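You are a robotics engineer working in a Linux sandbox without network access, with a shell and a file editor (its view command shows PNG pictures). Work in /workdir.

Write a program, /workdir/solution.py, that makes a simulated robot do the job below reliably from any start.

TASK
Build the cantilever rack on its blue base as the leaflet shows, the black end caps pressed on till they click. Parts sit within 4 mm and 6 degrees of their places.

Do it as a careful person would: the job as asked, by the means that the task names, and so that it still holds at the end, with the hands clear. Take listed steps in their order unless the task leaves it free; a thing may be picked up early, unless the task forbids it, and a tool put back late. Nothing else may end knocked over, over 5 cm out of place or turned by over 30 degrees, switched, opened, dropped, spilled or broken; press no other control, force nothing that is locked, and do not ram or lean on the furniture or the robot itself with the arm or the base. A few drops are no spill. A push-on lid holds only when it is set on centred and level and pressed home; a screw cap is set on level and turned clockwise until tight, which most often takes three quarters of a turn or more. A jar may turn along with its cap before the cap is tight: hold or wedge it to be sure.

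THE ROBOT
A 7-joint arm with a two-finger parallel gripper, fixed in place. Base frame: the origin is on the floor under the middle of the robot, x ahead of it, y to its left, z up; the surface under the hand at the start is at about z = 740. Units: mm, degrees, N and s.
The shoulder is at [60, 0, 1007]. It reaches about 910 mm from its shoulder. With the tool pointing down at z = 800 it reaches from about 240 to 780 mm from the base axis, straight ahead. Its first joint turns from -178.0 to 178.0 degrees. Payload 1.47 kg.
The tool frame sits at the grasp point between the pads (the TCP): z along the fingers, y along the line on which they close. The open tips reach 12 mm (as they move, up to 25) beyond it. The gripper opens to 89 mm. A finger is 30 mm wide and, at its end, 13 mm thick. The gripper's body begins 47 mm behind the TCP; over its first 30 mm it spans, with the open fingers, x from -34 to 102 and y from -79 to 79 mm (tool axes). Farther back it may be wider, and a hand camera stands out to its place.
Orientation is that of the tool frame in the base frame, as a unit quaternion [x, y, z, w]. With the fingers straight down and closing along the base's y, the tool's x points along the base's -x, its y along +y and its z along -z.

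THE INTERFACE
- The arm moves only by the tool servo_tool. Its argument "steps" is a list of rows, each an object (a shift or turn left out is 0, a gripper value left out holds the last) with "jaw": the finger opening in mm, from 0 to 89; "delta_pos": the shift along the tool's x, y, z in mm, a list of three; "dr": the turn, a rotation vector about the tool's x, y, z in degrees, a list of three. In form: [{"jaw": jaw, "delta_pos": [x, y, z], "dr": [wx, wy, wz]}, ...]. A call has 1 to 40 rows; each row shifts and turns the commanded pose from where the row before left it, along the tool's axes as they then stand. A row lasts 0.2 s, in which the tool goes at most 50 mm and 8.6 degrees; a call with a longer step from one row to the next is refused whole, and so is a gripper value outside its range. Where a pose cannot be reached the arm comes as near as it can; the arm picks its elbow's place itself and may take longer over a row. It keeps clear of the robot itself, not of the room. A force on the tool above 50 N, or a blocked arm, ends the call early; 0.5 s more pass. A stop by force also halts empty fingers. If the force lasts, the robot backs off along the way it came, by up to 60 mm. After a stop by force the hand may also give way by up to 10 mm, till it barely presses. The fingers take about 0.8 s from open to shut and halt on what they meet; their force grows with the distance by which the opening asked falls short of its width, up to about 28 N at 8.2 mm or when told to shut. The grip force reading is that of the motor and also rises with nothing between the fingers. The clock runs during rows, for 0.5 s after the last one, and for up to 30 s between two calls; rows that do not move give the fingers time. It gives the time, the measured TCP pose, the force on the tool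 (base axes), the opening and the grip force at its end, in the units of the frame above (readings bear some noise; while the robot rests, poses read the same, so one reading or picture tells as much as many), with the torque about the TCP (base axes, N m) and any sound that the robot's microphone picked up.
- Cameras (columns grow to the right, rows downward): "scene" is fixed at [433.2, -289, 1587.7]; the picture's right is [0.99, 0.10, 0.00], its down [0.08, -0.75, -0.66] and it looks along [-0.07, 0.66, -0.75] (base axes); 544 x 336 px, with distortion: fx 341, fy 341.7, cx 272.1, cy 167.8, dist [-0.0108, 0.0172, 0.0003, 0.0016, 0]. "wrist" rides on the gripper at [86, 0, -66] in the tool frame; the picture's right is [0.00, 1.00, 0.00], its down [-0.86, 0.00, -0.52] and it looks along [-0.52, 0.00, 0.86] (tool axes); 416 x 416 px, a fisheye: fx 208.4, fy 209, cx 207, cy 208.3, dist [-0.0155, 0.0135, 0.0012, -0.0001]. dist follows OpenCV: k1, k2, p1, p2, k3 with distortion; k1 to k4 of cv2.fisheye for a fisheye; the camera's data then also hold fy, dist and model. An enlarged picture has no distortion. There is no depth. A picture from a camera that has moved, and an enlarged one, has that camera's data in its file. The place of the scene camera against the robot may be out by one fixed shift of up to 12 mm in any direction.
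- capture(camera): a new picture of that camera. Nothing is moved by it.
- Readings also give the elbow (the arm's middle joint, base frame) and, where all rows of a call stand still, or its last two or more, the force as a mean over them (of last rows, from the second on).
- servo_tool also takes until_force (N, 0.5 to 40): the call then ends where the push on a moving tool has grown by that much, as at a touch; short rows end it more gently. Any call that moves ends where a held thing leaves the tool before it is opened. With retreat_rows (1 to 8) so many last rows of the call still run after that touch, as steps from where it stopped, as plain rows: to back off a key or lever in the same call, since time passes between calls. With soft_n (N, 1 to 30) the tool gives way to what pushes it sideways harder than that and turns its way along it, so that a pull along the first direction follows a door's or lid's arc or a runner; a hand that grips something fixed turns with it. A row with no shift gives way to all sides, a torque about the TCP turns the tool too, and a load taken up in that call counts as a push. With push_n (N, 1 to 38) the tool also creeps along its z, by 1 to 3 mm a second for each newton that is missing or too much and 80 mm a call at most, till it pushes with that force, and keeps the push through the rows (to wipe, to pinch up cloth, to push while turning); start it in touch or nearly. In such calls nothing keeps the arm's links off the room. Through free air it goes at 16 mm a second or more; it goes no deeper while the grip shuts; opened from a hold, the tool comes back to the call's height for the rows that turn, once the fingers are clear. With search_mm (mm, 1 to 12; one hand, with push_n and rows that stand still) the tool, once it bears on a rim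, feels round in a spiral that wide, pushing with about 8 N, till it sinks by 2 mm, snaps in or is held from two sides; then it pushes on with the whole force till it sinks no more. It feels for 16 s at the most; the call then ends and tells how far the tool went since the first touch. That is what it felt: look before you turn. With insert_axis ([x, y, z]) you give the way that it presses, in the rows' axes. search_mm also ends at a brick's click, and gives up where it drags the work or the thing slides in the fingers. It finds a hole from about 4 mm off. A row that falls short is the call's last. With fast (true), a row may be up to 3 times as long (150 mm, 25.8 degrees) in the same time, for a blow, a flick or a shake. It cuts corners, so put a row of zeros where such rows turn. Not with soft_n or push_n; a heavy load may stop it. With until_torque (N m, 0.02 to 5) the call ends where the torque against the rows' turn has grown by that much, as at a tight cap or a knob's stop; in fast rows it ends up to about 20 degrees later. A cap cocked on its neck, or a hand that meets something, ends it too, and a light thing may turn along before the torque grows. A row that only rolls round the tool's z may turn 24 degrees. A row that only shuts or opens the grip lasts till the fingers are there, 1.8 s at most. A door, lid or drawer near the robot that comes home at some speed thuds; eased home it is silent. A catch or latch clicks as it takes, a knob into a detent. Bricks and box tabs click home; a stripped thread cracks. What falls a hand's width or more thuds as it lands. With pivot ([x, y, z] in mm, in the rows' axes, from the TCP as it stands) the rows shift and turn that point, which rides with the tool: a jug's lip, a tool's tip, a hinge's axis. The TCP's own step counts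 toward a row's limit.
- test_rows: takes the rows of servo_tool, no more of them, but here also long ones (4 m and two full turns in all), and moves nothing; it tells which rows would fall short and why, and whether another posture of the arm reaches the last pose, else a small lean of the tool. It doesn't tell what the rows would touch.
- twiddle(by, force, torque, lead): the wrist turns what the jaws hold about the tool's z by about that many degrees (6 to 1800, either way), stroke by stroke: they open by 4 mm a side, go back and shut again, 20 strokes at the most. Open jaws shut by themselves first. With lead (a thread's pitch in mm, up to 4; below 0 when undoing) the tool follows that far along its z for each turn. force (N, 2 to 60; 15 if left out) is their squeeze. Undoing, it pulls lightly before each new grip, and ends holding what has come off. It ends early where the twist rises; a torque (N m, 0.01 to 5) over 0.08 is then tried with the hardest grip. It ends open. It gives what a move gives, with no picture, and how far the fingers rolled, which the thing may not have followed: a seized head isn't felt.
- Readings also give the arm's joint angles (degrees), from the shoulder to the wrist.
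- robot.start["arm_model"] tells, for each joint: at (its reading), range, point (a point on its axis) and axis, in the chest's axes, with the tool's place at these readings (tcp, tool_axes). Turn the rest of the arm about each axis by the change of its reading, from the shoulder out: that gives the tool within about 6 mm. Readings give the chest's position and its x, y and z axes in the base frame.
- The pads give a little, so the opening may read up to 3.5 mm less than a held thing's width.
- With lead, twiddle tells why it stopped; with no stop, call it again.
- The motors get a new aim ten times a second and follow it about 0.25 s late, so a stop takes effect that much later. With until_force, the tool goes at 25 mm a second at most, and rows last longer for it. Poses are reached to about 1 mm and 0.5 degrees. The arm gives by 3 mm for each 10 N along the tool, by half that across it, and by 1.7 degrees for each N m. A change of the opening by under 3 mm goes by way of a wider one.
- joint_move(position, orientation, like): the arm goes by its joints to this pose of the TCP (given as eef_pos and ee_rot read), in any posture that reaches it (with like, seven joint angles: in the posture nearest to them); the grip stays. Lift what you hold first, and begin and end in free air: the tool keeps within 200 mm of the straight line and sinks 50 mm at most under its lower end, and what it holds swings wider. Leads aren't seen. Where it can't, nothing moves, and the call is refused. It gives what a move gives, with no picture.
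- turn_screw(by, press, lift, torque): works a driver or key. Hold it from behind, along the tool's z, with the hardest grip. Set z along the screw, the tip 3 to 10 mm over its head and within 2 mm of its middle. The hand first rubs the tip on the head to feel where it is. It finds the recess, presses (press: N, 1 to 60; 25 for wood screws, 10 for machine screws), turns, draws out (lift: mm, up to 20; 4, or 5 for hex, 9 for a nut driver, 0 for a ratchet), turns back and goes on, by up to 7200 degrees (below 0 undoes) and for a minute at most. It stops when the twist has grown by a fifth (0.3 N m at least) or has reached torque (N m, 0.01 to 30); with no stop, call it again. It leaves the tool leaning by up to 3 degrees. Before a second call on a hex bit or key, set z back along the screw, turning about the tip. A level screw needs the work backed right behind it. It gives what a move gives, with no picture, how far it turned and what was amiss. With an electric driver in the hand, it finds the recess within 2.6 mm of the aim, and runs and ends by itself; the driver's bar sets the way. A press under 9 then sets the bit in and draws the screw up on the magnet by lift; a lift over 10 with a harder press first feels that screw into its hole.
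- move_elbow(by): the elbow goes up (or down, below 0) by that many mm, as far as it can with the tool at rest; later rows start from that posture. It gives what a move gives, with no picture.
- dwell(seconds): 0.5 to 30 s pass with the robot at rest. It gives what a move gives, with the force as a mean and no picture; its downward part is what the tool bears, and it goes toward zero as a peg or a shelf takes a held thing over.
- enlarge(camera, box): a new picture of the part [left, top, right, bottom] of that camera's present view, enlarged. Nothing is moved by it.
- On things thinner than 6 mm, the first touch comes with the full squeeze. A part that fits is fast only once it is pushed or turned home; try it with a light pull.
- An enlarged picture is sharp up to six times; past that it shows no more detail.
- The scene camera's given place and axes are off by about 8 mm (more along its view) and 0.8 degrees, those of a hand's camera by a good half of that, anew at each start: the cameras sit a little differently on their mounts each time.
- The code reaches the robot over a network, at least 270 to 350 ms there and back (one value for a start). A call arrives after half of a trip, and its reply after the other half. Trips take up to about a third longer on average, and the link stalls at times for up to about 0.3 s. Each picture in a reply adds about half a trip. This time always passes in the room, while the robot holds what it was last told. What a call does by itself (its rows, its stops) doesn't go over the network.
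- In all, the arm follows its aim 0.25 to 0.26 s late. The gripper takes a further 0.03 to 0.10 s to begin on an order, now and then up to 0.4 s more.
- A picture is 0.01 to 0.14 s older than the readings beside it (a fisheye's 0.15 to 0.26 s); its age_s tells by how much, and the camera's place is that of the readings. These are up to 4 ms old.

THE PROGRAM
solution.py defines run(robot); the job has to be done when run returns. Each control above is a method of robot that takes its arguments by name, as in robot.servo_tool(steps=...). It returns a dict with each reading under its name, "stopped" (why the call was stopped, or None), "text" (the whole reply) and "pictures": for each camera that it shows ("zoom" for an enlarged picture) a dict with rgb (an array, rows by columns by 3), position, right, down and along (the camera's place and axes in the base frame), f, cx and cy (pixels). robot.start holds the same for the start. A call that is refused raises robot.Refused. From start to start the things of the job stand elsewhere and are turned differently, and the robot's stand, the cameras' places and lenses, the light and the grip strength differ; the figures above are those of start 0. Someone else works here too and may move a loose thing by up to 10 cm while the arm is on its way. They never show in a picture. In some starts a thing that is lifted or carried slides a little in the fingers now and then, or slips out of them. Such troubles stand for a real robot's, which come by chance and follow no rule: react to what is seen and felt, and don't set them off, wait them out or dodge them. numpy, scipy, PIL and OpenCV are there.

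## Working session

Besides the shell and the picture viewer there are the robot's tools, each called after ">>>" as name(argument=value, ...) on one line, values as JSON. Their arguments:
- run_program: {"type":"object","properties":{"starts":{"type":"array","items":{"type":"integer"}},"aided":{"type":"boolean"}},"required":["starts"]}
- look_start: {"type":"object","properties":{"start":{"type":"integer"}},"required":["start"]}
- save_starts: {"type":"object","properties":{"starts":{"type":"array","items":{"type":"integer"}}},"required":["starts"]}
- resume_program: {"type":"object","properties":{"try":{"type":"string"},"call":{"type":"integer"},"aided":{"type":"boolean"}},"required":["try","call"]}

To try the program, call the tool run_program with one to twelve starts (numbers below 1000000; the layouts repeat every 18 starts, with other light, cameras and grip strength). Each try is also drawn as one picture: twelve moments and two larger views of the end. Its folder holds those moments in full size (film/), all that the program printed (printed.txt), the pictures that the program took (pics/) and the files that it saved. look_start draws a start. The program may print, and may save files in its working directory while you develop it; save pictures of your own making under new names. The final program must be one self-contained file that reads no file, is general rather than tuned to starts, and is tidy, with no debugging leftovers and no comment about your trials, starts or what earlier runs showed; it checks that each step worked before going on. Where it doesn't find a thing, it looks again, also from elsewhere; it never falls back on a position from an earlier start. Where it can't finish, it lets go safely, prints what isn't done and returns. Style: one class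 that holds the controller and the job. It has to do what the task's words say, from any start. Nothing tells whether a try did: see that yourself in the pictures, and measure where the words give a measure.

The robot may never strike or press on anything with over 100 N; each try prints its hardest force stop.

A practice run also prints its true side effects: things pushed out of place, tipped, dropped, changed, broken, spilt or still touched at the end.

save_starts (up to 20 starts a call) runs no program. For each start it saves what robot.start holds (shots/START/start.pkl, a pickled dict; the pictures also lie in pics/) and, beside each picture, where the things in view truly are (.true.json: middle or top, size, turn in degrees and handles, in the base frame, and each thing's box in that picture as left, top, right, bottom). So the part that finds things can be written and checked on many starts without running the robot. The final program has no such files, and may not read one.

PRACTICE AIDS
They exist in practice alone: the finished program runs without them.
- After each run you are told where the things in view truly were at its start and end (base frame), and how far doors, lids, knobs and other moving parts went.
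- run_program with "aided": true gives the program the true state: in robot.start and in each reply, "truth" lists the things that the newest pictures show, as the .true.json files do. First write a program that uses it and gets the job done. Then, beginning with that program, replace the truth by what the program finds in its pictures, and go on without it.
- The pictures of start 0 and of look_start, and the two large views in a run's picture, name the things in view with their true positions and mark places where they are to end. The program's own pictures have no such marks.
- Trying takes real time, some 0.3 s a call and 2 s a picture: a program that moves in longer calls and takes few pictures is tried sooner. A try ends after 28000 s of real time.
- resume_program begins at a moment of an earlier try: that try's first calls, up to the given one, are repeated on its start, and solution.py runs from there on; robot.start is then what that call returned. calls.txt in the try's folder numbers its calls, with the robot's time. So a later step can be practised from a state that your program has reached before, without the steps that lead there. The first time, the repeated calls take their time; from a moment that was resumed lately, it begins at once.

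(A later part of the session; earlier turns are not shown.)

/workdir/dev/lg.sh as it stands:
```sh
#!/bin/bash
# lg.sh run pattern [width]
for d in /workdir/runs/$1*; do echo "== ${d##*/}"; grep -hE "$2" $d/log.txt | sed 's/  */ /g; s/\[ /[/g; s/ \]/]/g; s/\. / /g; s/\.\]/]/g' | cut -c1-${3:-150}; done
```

```bash
cd /workdir/dev; cat src/k_job.py
```

```text
    # ------------------------------------------------------------ keeping track

    def is_gone(self, thing, views, least):
        """Whether so many of these views show the spot of a thing well, and most of those show it bare."""
        area, right, _ = self.coverage(thing.kind, thing.pose, self.sights(views, thing.kind, thing.pose, thing)).T
        well = area > 0.1 * SHAPES[thing.kind].area.sum()
        return well.sum() >= least and (right < 0.3 * area)[well].mean() > 0.5

    def is_seated(self, thing, views):
        """Whether these views show a part of the rack at its seat."""
        kind, seat = thing.kind, seat_of(thing.slot)
        sights = self.sights(views, kind, thing.pose, thing)
        pose, share = self.fit(kind, thing.pose, sights, (4, 3, 2), rack_play(kind))
        area, right, _ = self.coverage(kind, pose, sights).T
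        off = difference(seat, pose)
        LOG('seated', kind, off, round(share, 2), right / (area + 1), TRUTH(kind, pose))
        return share > SEATED[kind] and (right > 0.5 * area + 20).any() and np.linalg.norm(off[:3]) < 3.5

    @staticmethod
    def unseat(thing):
        LOG('UNSEAT', thing.kind)
        thing.slot.part = thing.slot = None

    def examine(self, thing):
        """Look closely at a part of the rack that bears no other; loosen it or strike it off if it is out of place."""
        kind, seat = thing.kind, seat_of(thing.slot)
        if any(bearer is thing.slot for other in self.rack() for bearer, _ in other.slot.seats):
            return
        self.empty_hand()
        views = self.look_round(seat[:3, 3], SHAPES[kind].reach + 35, 3, distances=(240, 320, 400), leans=(35, 50, 65))
        sights = self.sights(views, kind, seat, thing)
        labels = self.unclaimed(views, SHAPES[kind].colours[0], thing)
        fits = [self.appraise(kind, seat @ shift(z=rise), sights, labels, (4, 3, 2), thing)
                for rise in np.arange(0, DEPTHS[kind] + 4, 5)]
        best = max(fits, key=lambda fit: fit.score)
        off = difference(seat, best.pose)
        LOG('examine', kind, off, round(best.share, 2), best.sound, TRUTH(kind, best.pose))
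        if best.sound and best.share > max(SEATED[kind], 0.5):
            if np.linalg.norm(off[:3]) > 3.7 or misfit(thing.slot, best.pose) > 7:
                thing.pose = best.pose
                self.unseat(thing)
        elif self.is_gone(thing, views, 2) if kind in SYMMETRIES else len(views) > 1 and best.share < 0.45:
            self.forget(thing)

    def inspect(self, things):
        """Look the rack over, find it anew if it has been moved, and examine those of these parts that look amiss."""
        base, rack = self.steps[0][0].part, self.rack()
        views = self.look_round(base.pose[:3, 3] + 110 * UP, 260, 3, distances=(440, 520), leans=(36, 48))
        labels = self.unclaimed(views, BLUE, base)
        best = None
        for poses in ([base.pose], None):
            if not (best and best.sound and best.share > 0.6):
                fits = [self.appraise('base', pose, self.sights(views, 'base', pose, *rack), labels, (12, 8, 5, 3, 2))
                        for pose in poses or self.flat_poses(views, self.unclaimed(views, BLUE, *rack), 'base')]
                best = max(fits + [best] * bool(best), key=lambda fit: fit.score * fit.sound)
        LOG('inspect', difference(base.pose, best.pose), round(best.share, 2), best.sound, TRUTH('base', best.pose))
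        change = np.linalg.norm(difference(base.pose, best.pose)) * best.sound
        if change > 1.5:
            self.move_in_rack(base, best.pose)
        if change > 6:
            self.doubt_near(base.pose @ SHAPES['base'].boxes, 10)
            for thing in self.loose():
                thing.judged = False
        for thing in things[::-1]:
            if thing is not base and not self.is_seated(thing, views):
                self.examine(thing)

    def missing(self):
        return [kind for kind in PARTS if len(self.all_of(kind)) < SHAPES[kind].count]

    def shortfall(self):
        return sum(SHAPES[kind].count - len(self.all_of(kind)) for kind in PARTS)

    def update(self, views):
        """Strike off the parts that these views show to be gone, and find what is missing; gives the unclear spots.

        A holder counts as being where it was until it is found elsewhere.
        """
        gone = [thing for thing in self.loose(*PARTS, *HOLDERS) if self.is_gone(thing, views, 2)]
        self.things = [thing for thing in self.things if thing not in gone]
        self.find_holders(views)
        for slot in self.open_slots():
            if slot.kind in self.missing():
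                self.find_in_place(views, slot)
        unclear = [(kind, spot) for heights in (np.arange(6, 62, 7), np.arange(66, 280, 10))
                   for kind in self.missing() for spot in self.find(views, kind, heights)]
        self.find_holders(views)
        self.things += [thing for thing in gone if thing.kind in HOLDERS and not self.all_of(thing.kind)]
        self.adopt()
        return unclear

    def find_in_place(self, views, slot):
        """A part that slipped out over its place may have dropped into it."""
        kind, seat = slot.kind, seat_of(slot)
        labels = self.unclaimed(views, SHAPES[kind].colours[0])
        fit = self.appraise(kind, seat, self.sights(views, kind, seat), labels, (4, 3, 2))
        if fit.sound and fit.share > 0.5:
            self.add(kind, fit.pose)

    def adopt(self):
        """Count as fitted the loose parts that are seen to sit in the open places. A cap has to be heard."""
        for slot in self.open_slots():
            for thing in self.loose(slot.kind):
                if slot.kind != 'cap' and not slot.part and misfit(slot, thing.pose) < 3.5:
                    thing.slot, slot.part, thing.pose = slot, thing, seat_of(slot)

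    def search(self, spot, reach=210):
        """Look round a spot where things may have changed, and find anew the loose part that was there."""
        views = self.look_round(np.r_[spot[:2], TABLE_Z + max(30, (spot[2] - TABLE_Z) / 2)], reach, 3,
                                distances=(300 + reach / 2, 380 + reach / 2))
        stale = [thing for thing in self.loose() if np.linalg.norm(thing.pose[:3, 3] - spot) < 5 and len(views) > 1]
        self.things = [thing for thing in self.things if thing not in stale]
        self.follow_holders(views, spot, reach / 2)
        self.update(views)
        LOG('search', spot, self.missing())

    def look_everywhere(self):
        self.surveys += 1
        self.rejected = [spot for k, spot in enumerate(self.rejected)
                         if all(np.linalg.norm(spot - other) > 10 for other in self.rejected[:k])]
        self.take_stock(self.survey(self.overview(self.heading - 22, self.heading + 22), True))
        self.unfound = self.shortfall()

    def overview(self, *headings):
        """Wide pictures from high up, in these directions."""
        return [view for heading in sorted(headings, key=lambda angle: abs(angle - self.joints[0]))
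                for view in self.look(np.r_[SHOULDER[:2], TABLE_Z] + 540 * turn(z=heading)[:3, 0], 900,
                                      distances=(620, 660), leans=(6, 14, 22))]

    def patches(self, wide, everywhere):
        """The middles of a few patches that cover the table where the wide views show things, or everywhere."""
        painted = np.isin(np.arange(CLAIMED + 1), (BLUE, GREEN, ORANGE, YELLOW, BLACK, WOOD))
        busy = self.likelihood(wide, self.unclaimed(wide, GREY), painted, *self.over_table([12]))[..., 0] > 0.3
        cells = self.table.cells
        usable = (self.table.inset > 22) & (radius(cells) < 860)
        for leaflet in self.all_of('leaflet'):
            usable &= box_distance(cells.reshape(-1, 3), leaflet.pose @ LEAFLET_BACK).min(1).reshape(usable.shape) > 25
        todo = np.float32(usable * (busy + 0.02 * everywhere))
        middles = []
        while len(middles) < 10 and todo.sum() > 3:
            i, j = np.unravel_index((cv2.GaussianBlur(todo, (0, 0), 85 / CELL) * usable).argmax(), todo.shape)
            covered = np.linalg.norm(cells - cells[i, j], axis=2) < 175
            if todo[covered].sum() < 3:
                break
            middles.append(cells[i, j])
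            todo[covered] = 0
        return middles

    def survey(self, wide, everywhere):
        """Picture the table patch by patch, from three sides each."""
        way = np.sign(self.heading - self.joints[0] + 0.01)
        return [view for middle in sorted(self.patches(wide, everywhere), key=lambda middle: way * azimuth(middle))
                for view in self.look_round(middle + 30 * UP, 215, 3, distances=(420, 480))]

    def take_stock(self, views):
        """Find what is missing in these views, and look more closely at the spots that they leave unclear."""
        visited = []
        for kind, spot in self.update(views):
            fresh = all(np.linalg.norm((spot - other)[:2]) > 70 for other in visited)
            if fresh and kind in self.missing() and len(visited) < 5:
                visited.append(spot)
                self.search(spot, 150)
        LOG('stock', self.missing(), [(t.kind, t.pose[:3, 3].round(), TRUTH(t.kind, t.pose)) for t in self.all_of('cap')])

    def view_leaflet(self, views):
        """Find the leaflet in these views, and picture it from there until more views no longer change its place."""
        more, before = [], np.zeros(3)
        for _ in range(3):
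            for leaflet in self.find_leaflet(views + more):
                middle = moved(leaflet.pose, SHAPES['leaflet'].centre[None])[0]
                if np.linalg.norm(middle - before) < 50:
                    return more
                more += self.look_round(middle, 330, 2, distances=(420, 500), leans=(36, 48))
                before = middle
        return more

    def explore(self):
        """Find the table and all that stands on it, keeping above everything until that is done."""
        self.glide(shift(z=max(1120 - self.tool[2, 3], 10)) @ self.tool)
        wide = self.overview(self.heading)
        self.map_table(wide)
        wide += self.overview(self.heading - 22, self.heading + 22)
        self.map_table(wide)
        views, base = [], None
        while not base:
            if len(views) > 45:
                raise Stuck('the base is not in sight')
            views += self.survey(wide, bool(views))
            views += self.view_leaflet(wide + views)
            base = self.place_base(views)
        for roll in (90, -90):
            views += self.look(base.pose[:3, 3], 150, views[-1:], distances=(380, 460), rolls=(roll,))
        base.pose = self.calibrate(base.pose, views, (6, 4, 3, 2, 2))
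        base.slot, self.steps[0][0].part = self.steps[0][0], base
        LOG('mount', difference(CAMERA, self.mount), TRUTH('base', base.pose))
        self.map_table(wide + views)
        self.take_stock(views)
        if self.shortfall():
            self.look_everywhere()
        self.reserved = np.zeros((0, 4, 4))

    # ------------------------------------------------------------ the job

    def open_slots(self):
        """The places of the leaflet's first unfinished step that are still empty."""
        return next(filter(None, ([slot for slot in step if not slot.part] for step in self.steps)), [])

    def plan_ahead(self, kind, sources, goals):
        """A plan that will still be good when the rack has grown up to its last part of this kind."""
        slots = [slot for step in self.steps for slot in step]
        last = max(k for k, slot in enumerate(slots) if slot.kind == kind)
        reserved = self.reserved
        self.reserved = np.concatenate([reserved] + [seat_of(slot) @ SHAPES[slot.kind].boxes
                                                     for slot in slots[:last + 1] if not slot.part])
        move = self.plan(kind, sources, [], goals)
        self.reserved = reserved
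        return move

    def is_cut_off(self, thing):
        """Whether a part would be hard to take once the rack has grown, or would topple when its neighbour is taken."""
        thing.judged = True
        if thing.kind == 'pin' and abs(thing.pose[2, 3] - TABLE_Z - 19) < 3 and abs(thing.pose[2, 2]) > 0.95:
            if set(self.loose_near(thing.pose @ SHAPES['pin'].boxes, 6, thing)) - set(self.loose('pin', 'cap')):
                return True
        things, stations = self.things, self.stations(thing.kind)
        self.things = [other for other in things if other is thing or other not in self.loose()]
        move = self.plan_ahead(thing.kind, self.sources(thing, False), stations)
        self.things = things
        return not move or move.cost > 20

    def blocker(self, boxes, planner):
        """The loose part near these boxes that has to go, along with any nearer ones, before there is a plan."""
        things = self.things
        gaps = {other: clearance((other.pose @ SHAPES[other.kind].boxes)[None], boxes, 300)[0]
                - 100 * (other.kind == 'upright')
                for other in self.loose() if not other.stays and other not in self.errands}
        try:
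            for other in sorted(gaps, key=gaps.get)[:5]:
                self.things = [thing for thing in self.things if thing is not other]
                if gaps[other] < 80 and planner():
                    return other
            return None
        finally:
            self.things = things

    def run_errand(self, thing):
        """Make a move towards having this part lie in the open: take it, make room for it, or push it."""
        self.foreseen = []
        for planner, act in ((self.plan_aside, self.take), (self.plan_shove, self.shove), (self.plan_push, self.take)):
            move = planner(thing)
            SHOW(move if act == self.take else None)
            if move:
                return act(move)
            other = self.blocker(thing.pose @ SHAPES[thing.kind].boxes, lambda: planner(thing))
            if other:
                return self.errands.append(other)
        thing.stays = True
        return self.errands.pop()

    def fetch(self, slots):
        """Make a move towards having a part for one of these places in the hand, and tell whether there was one."""
        kind = slots[0].kind
        things = self.loose(kind)

        def planner():
            self.foreseen = self.stations(kind)
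            return self.plan_from(self.loose(kind), self.foreseen, self.goals(slots))

        move = planner()
        SHOW(move)
        if move:
            self.take(move)
            return True
        errand = next((thing for thing in things if not thing.stays), None)
        if things and not errand:
            errand = self.blocker(np.concatenate([seat_of(slot) @ SHAPES[kind].boxes for slot in slots]), planner)
        if errand:
            self.errands.append(errand)
        elif self.surveys < 6:
            self.things = [thing for thing in self.things if thing not in self.loose()]
            self.look_everywhere()
        else:
            return False
        return True

    def advance(self):
        """Make the next move of the job, and tell whether there was one."""
        slots = self.open_slots()
        self.errands = [thing for thing in self.errands if thing in self.things and not thing.slot]
        for thing in self.loose():
            if not (thing.judged or self.held or self.doubts or self.errands) and self.is_cut_off(thing):
                LOG('errand', thing.kind, thing.pose[:3, 3])
                self.errands.append(thing)
        kind = slots[0].kind if slots else None
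        self.unfound = min(self.unfound, self.shortfall())
        if self.held:
            wanted = self.held.kind == kind and not self.held.unsure
            move = wanted and self.plan(kind, [], self.stations(kind) + self.foreseen, self.goals(slots))
            SHOW(move)
            if not move:
                self.put_away()
            elif move.site.slot:
                self.fit_in(move)
            else:
                self.set_down(move)
        elif self.doubts:
            self.search(self.doubts.pop())
        elif self.shortfall() > self.unfound and self.surveys < 4:
            self.look_everywhere()
        elif not slots:
            self.inspect(self.rack())
            return bool(self.open_slots())
        elif self.errands:
            self.run_errand(self.errands[-1])
        else:
            return self.fetch(slots)
        return True

    def build(self):
        troubles = 0
        for _ in range(250):
            try:
                if troubles > 25 or not self.advance():
                    break
            except (Stuck, self.robot.Refused) as trouble:
                LOG('STUCK', trouble)
                troubles += 1
        LOG('END', [slot.kind for slot in self.open_slots()])

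    def finish(self):
        """Set down what is still held, and take the hand up and away."""
        for step in (self.empty_hand, lambda: self.overview(self.joints[0])):
            try:
                step()
            except (Stuck, self.robot.Refused) as trouble:
                print(f'Trouble: {trouble}.')

    def run(self):
        try:
            self.explore()
            self.build()
        except (Stuck, self.robot.Refused) as trouble:
            print(f'Trouble: {trouble}.')
        self.finish()
        left = [slot.kind for step in self.steps[1:] for slot in step if not slot.part]
        print(f"Not done. Still to be fitted: {', '.join(left)}." if left else 'The rack is built.')


def run(robot):
    RackBuilder(robot).run()
```

```bash
cd /workdir/dev; cat src/i_plan.py
```

```text
    # ------------------------------------------------------------ planning

    def loose(self, *kinds):
        return [thing for thing in self.things
                if thing.kind in (kinds or PARTS) and thing.slot is None and thing is not self.held]

    def rack(self):
        return [slot.part for step in self.steps for slot in step if slot.part]

    @staticmethod
    def site(pose, cost=0.0, way=WAY_DOWN, thing=None, slot=None, askew=0.0, anyhow=False):
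        """A pose at which a part is taken or left, its way there, and how much wider than usual the fingers open."""
        return Record(pose=pose, cost=cost, way=way, thing=thing, slot=slot, askew=askew, anyhow=anyhow)

    def is_clear(self, kind, pose, way, least, *without):
        """Whether a part has room on its way to this pose."""
        shifts = np.vstack([np.linspace(a, b, 5)[:-1] for a, b in zip(way, way[1:])])
        bodies = displaced(pose[None], shifts[None])[0][:, None] @ SHAPES[kind].boxes
        return clearance(bodies, self.obstacles(*without), least + 1).min() > least

    def sources(self, thing, awkward):
        """The sites at which a part can be taken as it lies and lifted straight up.

        The awkward ones are lifted aslant, or have the hand askew, so that the closing fingers turn the part.
        """
        kind, pose = thing.kind, thing.pose
        cost = 2 * thing.tries + 25 * (not self.is_clear(kind, pose, WAY_DOWN, -3, thing))
        if kind == 'pin' and abs(pose[2, 2]) < 0.8:
            pose = pose @ turn(z=np.degrees(np.arctan2(pose[2, 1], pose[2, 0])))
        ways = [(WAY_DOWN, cost)]
        if awkward:
            slanted = [moved(turn(z=heading) @ turn(y=lean), WAY_DOWN)
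                       for heading in range(0, 360, 45) for lean in (25, 50)]
            ways += [(way, 2 * thing.tries + 3) for way in slanted if self.is_clear(kind, pose, way, -1.5, thing)]
        sites = [self.site(pose @ same, price, way, thing)
                 for way, price in ways for same in SYMMETRIES.get(kind, [turn()])]
        spine = pose @ SPINES[kind][0]
        if awkward and abs(spine[2, 2]) < 0.8:
            reach = int(SHAPES[kind].reach / 35)
            for step, angle in product(range(-reach, reach + 1), (-40, -20, 20, 40)):
                middle = spine[:3, 3] + 28 * step * spine[:3, 2]
                turned = shift(*middle) @ turn(z=angle) @ shift(*-middle) @ pose
                sites.append(self.site(turned, cost + 4 + abs(angle) / 4, thing=thing, askew=abs(angle)))
        return sites

    def goals(self, slots):
        sites = []
        for slot in slots:
            seat = seat_of(slot)
            if self.is_clear(slot.kind, seat, way_in(slot.kind, seat), -1, *self.rack()):
                sites += [self.site(seat @ same, slot.misses, way_in(slot.kind, seat), slot=slot)
                          for same in SYMMETRIES.get(slot.kind, [turn()])]
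        return sites

    def inset(self, points):
        """How far these points lie within the table's edge."""
        below = points.reshape(-1, 3) * (1, 1, 0) + TABLE_Z * UP
        return -box_distance(below, self.table.top[None]).reshape(points.shape[:-1])

    def roominess(self, points, reach, *without):
        """More for spots that have room for a thing, are easy to reach and lie far from anything tall."""
        boxes = np.concatenate([self.obstacles(*without), [self.steps[0][0].part.pose @ RACK_ROOM]])
        distance = box_distance(points, boxes)
        tall = moved(boxes, CORNERS)[:, :, 2].max(1) > TABLE_Z + 90
        inset = self.inset(points)
        return (np.minimum(np.minimum(distance.min(1), inset - 25), reach + 40) + 0.2 * np.minimum(inset, 180)
                + np.interp(distance[:, tall].min(1), (0, 120, 250), (0, 40, 60))
                - 0.4 * np.maximum(np.abs(radius(points) - 460) - 70, 0))

    def stations(self, kind, count=5, rests=None):
        """Sites at which a part can be set down: the roomiest few spots for each way to rest and each heading."""
        form, grid = SHAPES[kind], self.table.cells[::2, ::2]
        spots, solid = grid.reshape(-1, 3), np.concatenate([self.obstacles()] + self.uneven)
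        merit = self.roominess(spots, min(form.reach, 70))
        room = np.minimum(box_distance(spots, solid).min(1), self.inset(spots) - 20)
        room, sites = np.float32(np.where(radius(spots) < 820, room, 0)).reshape(grid.shape[:2]), []
        for (rest, cost), heading in product(rests or RESTS[kind], range(0, 360, 30)):
            pose = turn(z=self.heading + heading + 7 * self.surveys) @ rest
            pose[2, 3] -= moved(pose, form.vertices)[:, 2].min()
            footprint = np.zeros((25, 25), np.uint8)
            footprint[tuple(np.rint(moved(pose, form.edge)[:, :2] / (2 * CELL) + 12).astype(int).T)] = 1
            cramp = np.maximum(25 - cv2.erode(room, footprint).ravel(), 0)
            lack = np.where(cramp < 17, (merit.max() - merit) / 20, np.inf)
            for _ in range(count):
                k = np.argmin(lack + cramp / 5)
                if np.isfinite(lack[k]):
                    sites.append(self.site(shift(*spots[k]) @ pose, cost + min(lack[k], 4) + cramp[k] / 5))
                lack[np.linalg.norm(spots - spots[k], axis=1) < 100] = np.inf
        return [site for site in sites if clearance((site.pose @ form.boxes)[None], solid, 8)[0] > 7]

    def drops(self, thing, count=5):
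        """Sites at which a part can be let go just as it is turned now, on the table or a little above it."""
        return [self.site(shift(z=z) @ site.pose, site.cost + DROP + z / 2)
                for site in self.stations(thing.kind, count, [(frame(thing.pose[:3, :3]), 0)]) for z in (0, 6, 14)]

    def access(self, sites, grasps, widths):
        """What it costs to have the hand at each site with its grasp and width, and the arm's posture there."""
        tools = np.array([site.pose for site in sites]) @ grasps
        gaps = np.minimum(widths + PLAY + [site.askew for site in sites], WIDE_OPEN)
        sizes, which = np.unique(np.c_[gaps, gaps - widths], axis=0, return_inverse=True)
        hands = np.array([fingers(gap, stroke) for gap, stroke in sizes])[which]
        cost, joints = np.zeros(len(sites)), np.zeros((len(sites), 7))
        ways = np.array([site.way for site in sites])
        back = standoff(tools)[:, :3, 3] - tools[:, :3, 3]
        inward = -40 * tools[:, :3, 2]
        path = displaced(tools, np.stack([ways[:, 2], ways[:, 1] / 2, ways[:, 1], ways[:, :2].mean(1), ways[:, 0],
                                          inward / 2, inward, back], axis=1))
        in_hand = (grasps == inverse(self.grip)).all((1, 2)) if self.held else np.zeros(len(sites), bool)
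        for thing in dict.fromkeys(site.thing for site in sites):
            solid = self.solids(thing)
            todo = np.flatnonzero([site.thing is thing for site in sites])
            for stages, (body, least, enough) in product((slice(1), slice(1, None)), ((hands, 1.2, 4), (HAND, 2, 16))):
                bodies = path[todo, stages, None] @ (HAND if body is HAND else body[todo, None])
                gap = clearance(bodies.reshape(len(todo), np.prod(bodies.shape[1:3]), 4, 4), solid, enough)
                gap = np.minimum(gap + 1.5 * (body is HAND) * in_hand[todo], enough)
                cost[todo] += np.where(gap > least, enough / 7 * ((enough - gap) / (enough - least)) ** 2, np.inf)
                todo = todo[gap > least]
            todo = todo[[sites[k].askew > 0 for k in todo]]
            if len(todo):
                bodies = tools[todo, None] @ np.array([np.r_[fingers(gap), HAND] for gap in gaps[todo]])
                cost[todo[clearance(bodies, thing.pose @ SHAPES[thing.kind].boxes, 2) < 1.5]] = np.inf
        todo = np.flatnonzero(np.isfinite(cost))
        joints[todo], price = postures(tools[todo], self.heading)
        cost[todo] += price / 2 + sum(6 * (np.abs(joints[todo] - like).max(1, initial=0) < 12) for like in self.barred)
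        for stage in (0, 4, 7):
            todo = np.flatnonzero(np.isfinite(cost))
            there, reached = solve_joints(path[todo, stage], joints[todo], 5)
            reached &= (np.abs(there - joints[todo]).max(1, initial=0) < 50) & (self.arm_space(there, 15) > 12)
            cost[todo] += np.where(reached, awkwardness(there) / 6, np.inf)
        return cost, joints

    @staticmethod
    def basic_costs(sites, grasps, widths, quality, touches, strains):
        """What each site costs with each grasp before any obstacle but the table is heeded."""
        poses = np.array([site.pose for site in sites])
        sizes, which = np.unique(widths, return_inverse=True)
        tips = np.array([fingers(width + PLAY)[:2] for width in sizes])[which]
        ends = np.concatenate([grasps[:, None] @ tips, grasps[:, None] @ HAND[1:5]], axis=1)
        corners = moved(ends, CORNERS).reshape(-1, 3).astype(np.float32)
        ups, up = np.unique(poses[:, 2, :3].round(4), axis=0, return_inverse=True)
        lowest = np.array([(corners @ row).reshape(len(grasps), -1).min(1) for row in ups])[up] + poses[:, 2, 3:]
        slant = np.degrees(np.arccos(np.clip(-poses[:, 2, :3] @ grasps[:, :3, 2].T, -1, 1)))
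        cost = np.array([site.cost for site in sites])[:, None] + quality + (slant / 60) ** 2
        cost += (np.maximum(np.abs(poses[:, 2, :3] @ strains.T) - 16, 0) / 3) ** 2
        for row, site in zip(cost, sites):
            if site.askew:
                row[np.linalg.norm(moved(site.pose - site.thing.pose, touches), axis=1) > 7] = np.inf
                row[np.abs(grasps[:, :3, 1] @ SPINES[site.thing.kind][0][:3, 2]) > 0.5] = np.inf
        return np.where((lowest > TABLE_Z + 1.2) & (slant < 97), cost, np.inf)

    def plan(self, kind, sources, stations, goals):
        """The first move of the cheapest chain that brings a part from the hand or from a source to a goal.

        A link of the chain is a site and a grasp. Links start with a guessed cost, and those on the most
        promising chains are worked out until a whole chain is known.
        """
        if not goals or not (sources or self.held):
            return None
        table = GRASPS[kind]
        if self.held:
            table = [np.concatenate([column, [row]])
                     for column, row in zip(table, (inverse(self.grip), self.width, 0, 0 * UP, 0 * UP))]
        grasps, widths = table[:2]
        sites = sources + stations + goals
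        start, via, end = np.split(np.arange(len(sites)), np.cumsum([len(sources), len(stations)]))
        basic = self.basic_costs(sites, *table)
        for row, site in zip(basic, sources):
            for failed in self.failed[kind]:
                row += 4 * ((np.abs(site.pose @ grasps - site.thing.pose @ failed) @ (30, 30, 30, 1)).max(1) < 20)
        if self.held and self.held.tries > 1:
            basic[end, -1] += 10 * self.held.tries
        cost, known, joints = basic + 2.5, np.zeros(basic.shape, bool), {}
        while True:
            taken = np.r_[np.full(len(grasps) - 1, np.inf), 0] if self.held else cost[start].min(0)
            before, after = [taken], [cost[end].min(0)]
            for reach in (before, after) * 3:
                rest = (cost[via] + reach[-1]).min(1, keepdims=True) + 3
                reach.append(np.minimum(reach[-1], (cost[via] + rest).min(0, initial=np.inf)))
            through = cost.copy()
            through[start] += after[-1]
            through[end] += before[-1]
            through[via] += 3 + np.minimum(before[-1] + (cost[via] + after[-1]).min(1, keepdims=True),
                                           after[-1] + (cost[via] + before[-1]).min(1, keepdims=True))
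            total = (before[-1] + after[0]).min()
            if np.isinf(total):
                return None
            if not (~known & (through < total + 1e-6)).any():
                break
            order = np.argsort(np.where(known, np.inf, through), axis=None)[:250 + known.sum() // 4]
            i, j = np.unravel_index(order[(~known & np.isfinite(through)).ravel()[order]], cost.shape)
            price, posture = self.access([sites[k] for k in i], grasps[j], widths[j])
            cost[i, j], known[i, j] = basic[i, j] + price, True
            joints.update(zip(zip(i, j), posture))
        if self.held:
            j = len(grasps) - 1
            i = np.r_[via, end][through[np.r_[via, end], j].argmin()]
        else:
            i, j = np.unravel_index(through[start].argmin(), cost[start].shape)
        return Record(site=sites[i], grasp=grasps[j], width=widths[j], joints=joints[i, j], cost=total)

    def plan_from(self, things, stations, goals):
        """A plan for one of these loose parts; an awkward one only if there is no other."""
        for awkward in (False, True) if things else ():
            move = self.plan(things[0].kind, [site for thing in things for site in self.sources(thing, awkward)],
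                             stations, goals)
            if move:
                return move
        return None

    def plan_aside(self, thing):
        """A plan for taking a part to a free spot."""
        return self.plan_from([thing], [], self.stations(thing.kind) + self.drops(thing)) or self.plan_snatch(thing)

    def tracks(self, thing):
        """The strokes by which a part can be pushed freely towards the open, each with its gain in room."""
        form, pose = SHAPES[thing.kind], thing.pose
        middle, solid = moved(pose, form.centre[None])[0], self.obstacles(thing)
        least = min(clearance((shift(z=3) @ pose @ form.boxes)[None], solid, 0)[0], 0) - 1
        tracks = []
        for heading in range(0, 360, 10):
            strokes = np.arange(10, 91, 10)[:, None] * turn(z=heading)[:3, 0]
            free = clearance(displaced(pose[None], strokes[None] + 3 * UP)[0][:, None] @ form.boxes, solid, 0) > least
            free &= self.inset(middle + strokes) > min(self.inset(middle) - 2, 45)
            free &= radius(middle + strokes) < max(radius(middle) + 10, 760)
            strokes = strokes[:free.cumprod().sum()][2::3]
            room = self.roominess(np.vstack([middle, middle + strokes]), form.reach, thing)
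            tracks += [(stroke, gain) for stroke, gain in zip(strokes, room[1:] - room[0]) if gain > -20]
        return tracks

    def reaching_turns(self, thing):
        """Random poses of the hand about its shut fingertips in which it can reach the table next to a part."""
        angles = self.random.uniform((0, 0, -12), (360, 72, 12), (30000, 3))
        angles[:, 2] += 90 * self.random.integers(4, size=len(angles))
        turns = np.tile(np.eye(4), (len(angles), 1, 1))
        turns[:, :3, :3] = Rotation.from_euler('ZYZ', angles, degrees=True).as_matrix()
        turns = turns @ turn(x=180) @ shift(z=-fingertip(0))
        turns[:, 2, 3] -= moved(turns[:, None] @ fingers(0)[:4], CORNERS)[..., 2].min((1, 2))
        scatter = SHAPES[thing.kind].reach * self.random.uniform(-1, 1, (len(turns), 1, 3)) * (1, 1, 0)
        tools = displaced(turns, thing.pose[:3, 3] + scatter)[:, 0]
        good = np.flatnonzero(in_reach(tools))
        good = good[clearance(tools[good, None] @ HAND, self.solids(thing), 4) > 3][:5000]
        return turns[good[np.isfinite(postures(tools[good], self.heading)[1])]]

    def straddle(self, thing, tools):
        """These poses of the hand, centred on a small part.

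        With each come the part's span between the fingers, the share of its length they catch, and the spare room.
        """
        form, local = SHAPES[thing.kind], inverse(tools) @ thing.pose
        spine = moved(local, np.linspace(-1, 1, 20)[:, None] * form.vertices[:, 2].max() * UP)
        caught = ((np.abs(spine[..., 0]) < 14) & (spine[..., 2] < fingertip(0) - 1.5)).mean(1)
        good = np.flatnonzero((caught > 0.2) & (np.abs(tools[:, 2, 1]) < 0.25) & in_reach(tools))[:3000]
        skin = moved(local[good], np.vstack([form.edge[::3], form.face[::3]]))
        between = (np.abs(skin[..., 0]) < 19) & (skin[..., 2] < fingertip(0) + 3)
        low, high = np.where(between, skin[..., 1], 99).min(1), np.where(between, skin[..., 1], -99).max(1)
        tools, spans = tools[good], np.ceil(high - low).astype(int)
        tools[:, :3, 3] += tools[:, :3, 1] * (low + high)[:, None] / 2
        jaws = np.array([np.r_[fingers(span + 6, PLAY), HAND] for span in range(50)])[spans]
        return tools, spans, caught[good], clearance(tools[:, None] @ jaws, self.solids(thing), 3)

    def plan_snatch(self, thing):
        """A plan for taking a small part anyhow, bred from random tries; it may end up askew in the fingers."""
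        turns = self.reaching_turns(thing) if thing.kind in SYMMETRIES and thing.tries < 4 else []
        if len(turns) == 0:
            return None
        foot = np.r_[thing.pose[:2, 3], moved(thing.pose, SHAPES[thing.kind].vertices)[:, 2].min()]
        places = foot + self.random.uniform((-28, -28, 1.5), (28, 28, 7), (40000, 1, 3))
        broods = [self.straddle(thing, displaced(self.random.choice(turns, len(places)), places)[:, 0])]
        for spread in (2.5, 1.5, 1, 0.7):
            tools, _, caught, room = broods[-1]
            parents = tools[np.argsort(-room - 3 * caught)[:400]]
            parents = parents[np.isfinite(postures(parents, self.heading)[1])]
            parents = np.repeat(parents[:150], 20, axis=0) @ shift(z=fingertip(0))
            changes = motions(*self.random.normal(0, spread, (2, len(parents), 3)) * [[[1]], [[1.5]]])
            broods.append(self.straddle(thing, parents @ changes @ shift(z=-fingertip(0))))
        tools, spans, caught, room = (np.concatenate(column) for column in zip(*broods))
        ways = [site for site in self.sources(thing, True) if not site.askew]
        odds = np.exp([-site.cost / 2 for site in ways])
        sites = [self.site(thing.pose, site.cost, site.way, thing, anyhow=True)
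                 for site in self.random.choice(ways, len(tools), p=odds / odds.sum())]
        prices = [site.cost for site in sites] + 3 * tools[:, 2, 2] - 8 * caught - room
        return self.cheapest(sites, tools, spans + 6 - PLAY, np.where(room > 1.2, prices, np.inf))

    def cheapest(self, sites, tools, widths, prices):
        """The move to the best of these sites at which the hand has room, each with its own pose of the tool."""
        order = np.argsort(prices)[:np.isfinite(prices).sum()]
        for some in np.array_split(order, 5) if len(order) > 4 else ():
            grasps = inverse(sites[0].pose) @ tools[some]
            cost, joints = self.access([sites[k] for k in some], grasps, widths[some])
            k = np.argmin(cost + prices[some])
            if np.isfinite(cost[k]):
                return Record(site=sites[some[k]], grasp=grasps[k], width=widths[some[k]], joints=joints[k],
                              cost=cost[k])
        return None

    def plan_shove(self, thing):
        """A plan for shoving the rack a little away from a part that lies on the table hard by its base."""
        middle = moved(thing.pose, SHAPES[thing.kind].centre[None])
        rails = self.steps[0][0].part.pose @ SHAPES['base'].boxes[:4]
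        distances = box_distance(middle, rails)[0]
        if self.shoves > 1 or distances.min() > 25 or middle[0, 2] > TABLE_Z + 20:
            return None
        nearest = moved(rails, np.clip(moved(inverse(rails), middle), -1, 1))[distances.argmin(), 0]
        way, turns = unit((nearest - middle[0]) * (1, 1, 0)), self.reaching_turns(thing)
        aside = self.random.uniform(-70, 70, (len(turns), 1, 1))
        tools = displaced(turns, np.r_[nearest[:2], TABLE_Z + 4] + aside * np.cross(UP, way))[:, 0]
        ahead = (moved(tools[:, None] @ fingers(0)[:4], CORNERS) - nearest) @ way
        tools = displaced(tools, -(ahead.max((1, 2)) + np.array([[3], [-1]])).T[..., None] * way)
        low = rails @ shift(z=-0.4)
        good = np.flatnonzero(clearance(tools[:, 1:] @ fingers(0)[:2], low, 1) < 0)[:600]
        if len(good) == 0:
            return None
        sites = [self.site(np.eye(4), way=0 * WAY_DOWN)] * len(good)
        cost, joints = self.access(sites, tools[good, 0], np.full(len(good), -PLAY))
        cost += np.abs(aside[good, 0, 0]) / 15
        k = cost.argmin()
        if np.isinf(cost[k]):
            return None
        return Record(tool=tools[good[k], 0], stroke=(28, 18)[self.shoves] * way, joints=joints[k])

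    def plan_push(self, thing):
        """A plan for pushing a part towards the open with the shut fingertips, chosen among random tries."""
        form, pose = SHAPES[thing.kind], thing.pose
        tracks = self.tracks(thing)
        turns = self.reaching_turns(thing) if tracks and self.pushes < 16 else []
        if len(turns) == 0:
            return None
        middle, tips = moved(pose, form.centre[None])[0], fingers(0)[:4]
        foot = moved(pose, form.vertices)[:, 2].min()
        sites, tools = [], []
        for k, n in self.random.integers((len(tracks), len(turns)), size=(8000, 2)):
            (stroke, gain), way = tracks[k], unit(tracks[k][0])
            aside, height = self.random.uniform((-18, foot + 2), (18, max(middle[2], foot + 5)))
            tools.append(shift(*np.r_[middle[:2], height] + aside * np.cross(UP, way)) @ turns[n])
            cost = 7 * (1 + turns[n, 2, 2]) + abs(way @ turns[n, :3, 0]) + (abs(aside) + height - foot) / 6 - gain / 8
            sites.append(self.site(pose, cost, np.array([stroke + 40 * UP, stroke, 0 * UP]), thing))
        backs = unit(np.array([site.way[1] for site in sites]))[:, None] * np.arange(-form.reach - 35, 9, 3)[:, None]
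        tools = displaced(np.array(tools), backs)
        size = halves(form.boxes[0])
        core = pose @ form.boxes[:1] @ np.diag(np.r_[(size - size.min() + 0.5) / size, 1])
        miss = clearance((tools[:, :, None] @ tips).reshape(len(sites), -1, 4, 4), core, 2)
        good = miss < 2
        gaps = clearance(tools.reshape(-1, 1, 4, 4) @ tips, pose @ form.boxes, 3).reshape(len(sites), -1)
        tools = tools[np.arange(len(sites)), (gaps < 2).argmax(1) - 1]
        for back in (0, 20, 40):
            good &= clearance(tools[:, None] @ shift(z=-back) @ np.r_[fingers(0), HAND], pose @ form.boxes, 2) > 1.5
        prices = np.where(good, [site.cost for site in sites] + np.maximum(miss + 1.5, 0), np.inf)
        return self.cheapest(sites, tools, np.full(len(sites), -PLAY), prices)
```

```bash
cd /workdir/dev; cat src/e_grasps.py; cat src/c_robot.py | head -60
```

```text
# ---------------------------------------------------------------- grasps, resting poses and places

PAD = np.array([(x, 0, z) for x in np.arange(-14, 15, 2.0) for z in np.arange(-12, 25, 2.0)])
PLAY = 9.0
DROP = 8.0
PINCH = shift(z=12)

# The least share of a part's outline that fits a picture, where the part is held and where it sits in the rack.
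SHOWN = {'upright': 0.25, 'tie': 0.3, 'arm': 0.5, 'pin': 0, 'cap': 0}
SEATED = {'upright': 0.45, 'tie': 0.55, 'arm': 0.65, 'pin': 0.4, 'cap': 0.4}


def grasp_table(kind, weight, *ways):
    """Grasps of a part: the tool's pose in the part's frame, the width, a cost, the touch's middle, and the strain.

    The strain's share along the vertical tells how hard the part's weight twists it between the pads.
    Each way gives the box that is gripped, a frame in it with the fingers closing along y, the stops along z
    at which the pads may end, an extra cost, and perhaps the only angles from which the hand may come.
    Across, the pads end at the box's middle, at its far side or past it.
    """
    form, rows = SHAPES[kind], []
    for piece, spine, stops, extra, *angles in ways:
        half, thick, _ = np.abs((inverse(spine) @ piece)[:3, :3]).sum(1)
        tip, poses = fingertip(2 * thick), []
        for angle, stop, side in product(*angles or [range(0, 360, 15)], stops, (0, 180)):
            aside, along = np.round([np.sin(np.radians(angle)), np.cos(np.radians(angle))], 6)
            ends = np.array([0.5, half - 3]) - tip * abs(aside) - 16 * abs(along)
            z = stop - np.sign(along) * (tip * abs(along) + 16 * abs(aside))
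            poses += [spine @ shift(x, 0, z) @ turn(y=angle) @ turn(z=side)
                      for x in np.unique(np.r_[np.sign(aside) * ends, -8 * aside])]
        poses = np.array(poses)
        pads = moved(poses, PAD)
        touch = (np.abs(moved(inverse(piece), pads)) < 1).all(2)
        area = 4 * touch.sum(1) + 1e-6
        middle = 4 * np.einsum('np,npj->nj', touch, pads) / area[:, None]
        spread = 4 * (np.linalg.norm(pads - middle[:, None], axis=2) * touch).sum(1) / area + 1e-6
        lever = weight * (form.centre - middle) / spread[:, None]
        cost = extra + 250 / area + 0.1 * np.linalg.norm(lever, axis=1)
        lens = box_distance((poses @ CAMERA)[:, :3, 3], form.boxes).min(1)
        off_axis = np.linalg.norm((inverse(SPINES[kind][0]) @ poses @ CAMERA)[:, :2, 3], axis=1)
        cost += (np.maximum(50 - lens, 0) / 12) ** 2 + (form.reach > 90) * (np.maximum(50 - off_axis, 0) / 18) ** 2
        free = (clearance(poses[:, None] @ fingers(2 * thick + 2), form.boxes, 1) > 0.5) & (lens > 25)
        free &= (clearance(poses[:, None] @ HAND, form.boxes, 6) > 5) & (area > 110)
        rows.append([column[free] for column in (poses, np.full(len(poses), 2 * thick), cost, middle,
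                                                 np.cross(poses[:, :3, 1], lever))])
    return [np.concatenate(column) for column in zip(*rows)]


def across(kind, stops, rolls=(0, 90)):
    return [(SHAPES[kind].boxes[0], SPINES[kind][0] @ turn(z=roll), stops, 0) for roll in rolls]


def over_pocket(top, side):
    return box(12, sorted((-12.5 * side, 23 * side)), (top - 26, top)), shift(0, 5.25 * side, top - 13), (-13, 13), 2


GRASPS = {'upright': grasp_table('upright', 4.3, *across('upright', (-95, -35, -10, 15, 35, 62, 82, 100)),
                                 over_pocket(FRONT_POCKETS[1], -1), over_pocket(BACK_POCKETS[1], 1)),
          'tie': grasp_table('tie', 1.4, *across('tie', 17.9 * np.arange(-4, 5))),
          'arm': grasp_table('arm', 1.2, *across('arm', range(-36, 37, 12)),
                             (SHAPES['arm'].boxes[1], shift(0, 46, -10), (-12, -6, 4, 10), 3),
                             (box(10, (39, 49), 23), shift(y=44) @ turn(x=90), (-12, -8, 0), 5)),
          'pin': grasp_table('pin', 0.3, *across('pin', (-16, -9, -4, 0, 9), (0,)),
                             (box(7, 7, 19), turn(x=90), (-12, 0, 12), 4, (90, 270))),
          'cap': grasp_table('cap', 0.3, *across('cap', (-7.5, -1.7, 2.5, 6.7), (0,)))}
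SYMMETRIES = {'pin': [turn(z=angle) for angle in range(0, 180, 15)], 'cap': [turn(), turn(z=90)]}

# The ways in which each part can be set down, with a cost for those in which it stands less safely.
RESTS = {'upright': ((turn(), 0), (turn(y=90), 0), (turn(y=-90), 0), (turn(x=90), 1), (turn(x=-90), 1)),
         'tie': ((turn(x=90), 0), (turn(x=-90), 0), (turn(y=90), 2), (turn(y=-90), 2)),
         'arm': ((turn(x=15.6), 0), (turn(x=-90), 0), (turn(y=90), 0), (turn(y=-90), 0)),
         'pin': ((turn(), 1), (turn(y=90), 1), (turn(y=-90), 1)),
         'cap': ((turn(), 0), (turn(y=90), 1), (turn(y=-90), 1))}

# How deep each part goes into its place, and from where it comes to the mouth of that place.
DEPTHS = {'upright': 40, 'tie': 26, 'arm': 26, 'pin': 16, 'cap': 7}
TIPS = {'upright': (0, 0, -120), 'tie': (0, -4.5, -20.5), 'arm': (0, 46, -23), 'pin': (0, 0, -19), 'cap': (0, 0, -9.5)}
LEADS = {'upright': (0, 0, 30), 'tie': (0, 45, 15), 'arm': (0, -40, 0), 'pin': (0, 0, 25), 'cap': (0, 0, 25)}


class Record(SimpleNamespace):
    """Named values that are equal only to themselves."""
    __eq__, __ne__, __hash__ = object.__eq__, object.__ne__, object.__hash__


def empty_slot(kind, *seats):
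    return Record(kind=kind, seats=seats, part=None, misses=0)


def leaflet_steps():
    """The places in the rack, step by step. Each is given by its poses in the frames of what bears it."""
    base = empty_slot('base')
    posts = [empty_slot('upright', (base, shift(x, 50, 142))) for x in SPIGOTS]
    steps = [[base], posts]
    for z in BACK_POCKETS:
        steps += [[empty_slot('tie', *[(post, shift(-x, 20.5, z - 5.5)) for post, x in zip(posts, SPIGOTS)])]]
    for z in FRONT_POCKETS:
        arms = [empty_slot('arm', (post, shift(0, -62, z - 3))) for post in posts]
        steps += [arms, [empty_slot('pin', (arm, shift(0, -39, 26))) for arm in arms]]
    return steps + [[empty_slot('cap', (post, shift(z=122.5))) for post in posts]]


def seat_of(slot):
    """The pose that a part has in this place."""
    poses = [(bearer.part.pose if bearer.part else seat_of(bearer)) @ seat for bearer, seat in slot.seats]
    if len(poses) == 1:
        return poses[0]
    mouths = [moved(pose, np.array([[x, -4.5, 0]]))[0] for pose, x in zip(poses, SPIGOTS)]
    along = unit(mouths[1] - mouths[0])
    back = unit(np.cross(poses[0][:3, 2] + poses[1][:3, 2], along))
    return frame(np.array([along, back, np.cross(along, back)]).T, np.mean(mouths, axis=0)) @ shift(y=4.5)


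def misfit(slot, pose):
    """How far a part at this pose is off its seat at the most, however it is turned where that makes no difference."""
    points = SHAPES[slot.kind].corners * ((0, 0, 1) if slot.kind in SYMMETRIES else 1)
    return np.linalg.norm(moved(pose - seat_of(slot), points), axis=1).max()


def rack_play(kind):
    """How firmly a part of the rack is held to its known pose: it can rock a little about its foot."""
    if kind == 'base':
        return firmness((2, 2, 0.2, 0.05, 0.05, 1))
    return firmness((0.4, 0.4, 0.4, 0.4, 0.4, 0.4), shift(*TIPS[kind]))


def way_in(kind, seat):
    """The shifts from its seat by which a part stands in the free air, at the mouth of its place, and home."""
    mouth = np.array([0, 0, DEPTHS[kind] + 3.0])
    return np.array([mouth + LEADS[kind], mouth, 0 * mouth]) @ seat[:3, :3].T


def displaced(poses, shifts):
    """Each pose shifted by each of its shifts (poses by shifts)."""
    result = np.repeat(poses[:, None], shifts.shape[1], axis=1)
    result[..., :3, 3] += shifts
    return result


WAY_DOWN = np.array([60 * UP, 30 * UP, 0 * UP])


def slid(grip, slides):
    """The grips that come of these slides between the pads (x, y, z and a turn about y)."""
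    return PINCH @ motions(slides[:, :3], slides[:, 3:] * (0, 1, 0)) @ inverse(PINCH) @ grip


def standoff(tools):
    """Where the open hand stands before it goes in to a grasp, and after it has let go."""
    return shift(z=15) @ tools @ shift(z=-60)

# ---------------------------------------------------------------- the robot

JOINT_POINTS = np.array([[60, 0, 1007], [60, 0, 1007], [60, 0, 1300], [112.5, 0, 1300],
                         [35, 0, 1642.5], [35, 0, 1642.5], [-41, 0, 1739.5]])
TOOL_AT_ZERO = shift(-41, 0, 1889.25) @ turn(z=180)
JOINT_LOW = np.array([-175, -116, -175, -3, -175, -95, -175.0])
JOINT_HIGH = np.array([175, 118, 175, 171, 175, 178, 175.0])
LINKS = ((2, box((5, 165), 70, (1130, 1355))), (3, box((15, 162), (-120, 0), (1250, 1430))),
         (3, box((-12, 82), 47, (1350, 1530))), (4, box((-8, 78), (-108, 0), (1500, 1686))),
         (4, box((-8, 78), (0, 66), (1580, 1686))), (5, box((-84, 35), 48, (1595, 1712))))
POLE = box((-121, -69), (149, 201), (TABLE_Z, 1900))
COLUMN = box((-5, 125), 65, (TABLE_Z, 1070))
TABLE = box(600, 350, (0, 2 * TABLE_Z))
GROUND = box(1500, 1500, (TABLE_Z - 200, TABLE_Z))
CAMERA = shift(86.4, 0, -66.3) @ turn(y=-31.165) @ turn(z=90)
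HAND = np.array([box(25, 51, (-75, -47)), box(38, 50, (-155, -75)), box(6, 80, (-90, -45)),
                 box((-54, -30), 17, (-122, -85)), shift(91, 0, -83) @ turn(y=-31) @ box(12.5, 12.5, 12.5),
                 shift(57, 0, -110) @ turn(y=-33) @ box(30, 5, 5), box(52, 52, (-190, -155))])
WIDE_OPEN = 88.0


def fingertip(gap):
    """How far the fingers reach beyond the tool's origin at this opening."""
    return np.sqrt(55 ** 2 - (gap / 2 - 9) ** 2) - 29.7


def fingers(gap, stroke=0.0):
    """The boxes of both fingers in the tool's frame, from the tips back, as they shut by this stroke."""
    tip = max(fingertip(gap), fingertip(gap - stroke))
    steps = ((7.5, 10, 0), (12, 25, 10), (17, 42, 25), (31, 72, 42))
    return np.array([box(16, sorted((side * (gap - stroke) / 2, side * (gap / 2 + thick))), (tip - back, tip - front))
                     for thick, back, front in steps for side in (-1, 1)])


def link_poses(joints):
    """For each row of joint angles, how each of the seven links has moved from the zero posture."""
    angles = np.radians(joints)
    steps = np.tile(np.eye(4), (len(joints), 7, 1, 1))
    for k in range(7):
        i, j = (2, 0) if k % 2 else (0, 1)
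        steps[:, k, i, i] = steps[:, k, j, j] = np.cos(angles[:, k])
        steps[:, k, j, i] = np.sin(angles[:, k])
        steps[:, k, i, j] = -steps[:, k, j, i]
        steps[:, k, :3, 3] = JOINT_POINTS[k] - steps[:, k, :3, :3] @ JOINT_POINTS[k]
        if k:
            steps[:, k] = steps[:, k - 1] @ steps[:, k]
    return steps


def tool_poses(joints):
    return link_poses(joints)[:, 6] @ TOOL_AT_ZERO


def link_boxes(joints):
    links = link_poses(joints)
    return np.stack([links[:, k] @ bounds for k, bounds in LINKS], axis=1)


def solve_joints(targets, joints, rounds=14):
```

```bash
cd /workdir/dev; ./lg.sh 038_start604 "STUCK|ODD|REFUSED|search|errand|UNSEAT|SLID|END|shoved|stock" 130 | tail -48 | head -36
```

```text
== 038_start604
115 315s stock [] [('cap', array([605., -34., 750]), ''), ('cap', array([516., 38., 750]), '')]
403 825s STUCK the arm did not go home
406 829s grip arm SLID [0.6 0.1 2.7 -0.4] 0.46 0.97 0.88 T[-1.5 0.1 0.9] tilt 0/1 G[2 0 38]
449 924s STUCK the arm did not go home
452 929s grip arm SLID [-5.4 0.1 -1.8 33.1] 0.39 0.85 0.73 T[3.3 0.5 2] tilt 33/25 G[7 -0 39]
460 949s STUCK the arm met something above the table
468 968s STUCK the arm met something above the table
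476 991s STUCK the arm met something above the table
482 1004s STUCK the arm met something above the table
486 1011s grip arm SLID [0.2 0.3 -5 -1] 0.54 0.72 0.42 T[6.6 0.6 -7.5] tilt 15/2 G[3 -0 43]
520 1054s grip arm SLID [-1 0.4 2 3.5] 0.78 0.93 0.87 T[-0.6 -0.2 0.4] tilt 3/4 G[-11 0 42]
529 1090s STUCK the arm did not go home
532 1096s grip arm SLID [6.5 -0.1 -3.8 -27] 0.48 0.84 0.87 T[-1.5 -0.2 0.4] tilt 27/27 G[-16 1 29]
572 1205s STUCK the arm did not go home
694 1374s search [266 417.3 758.9] []
706 1384s STUCK the arm slipped out of the fingers
715 1390s search [262.4 420.9 789] []
727 1401s STUCK the arm slipped out of the fingers
736 1408s search [265.3 416.9 818] []
856 1546s STUCK the fingers shut at 0 mm on the cap
866 1554s search [515.8 38.3 749.9] []
913 1608s ODD {'heard': 'snap'}
937 1634s grip cap SLID [-0.1 0.2 0.9 4.7] 0.61 0.80 0.65 
946 1657s ODD {'heard': 'snap'}
971 1677s UNSEAT pin
981 1684s UNSEAT arm
1080 1754s stock [] [('cap', array([509., 276., 1005]), ''), ('cap', array([377., 400., 1005]), '')]
1080 1761s errand arm [461.3 231.7 954.1]
1113 1791s search [461.5 231.3 954.3] []
1113 1793s errand pin [433.4 203 978.9]
1131 1815s grip pin SLID [-1.5 0.4 1.1 -1.7] 0.34 0.51 0.33 T[-0.4 1.2 0.7] tilt 2/1 G[-1 -1 24]
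1147 1829s search [461.2 231.6 954.3] []
1147 1833s errand arm [461.4 231.6 953.8]
1211 1933s ODD {'heard': 'thud, thud'}
1213 1936s STUCK the pin did not go home
```

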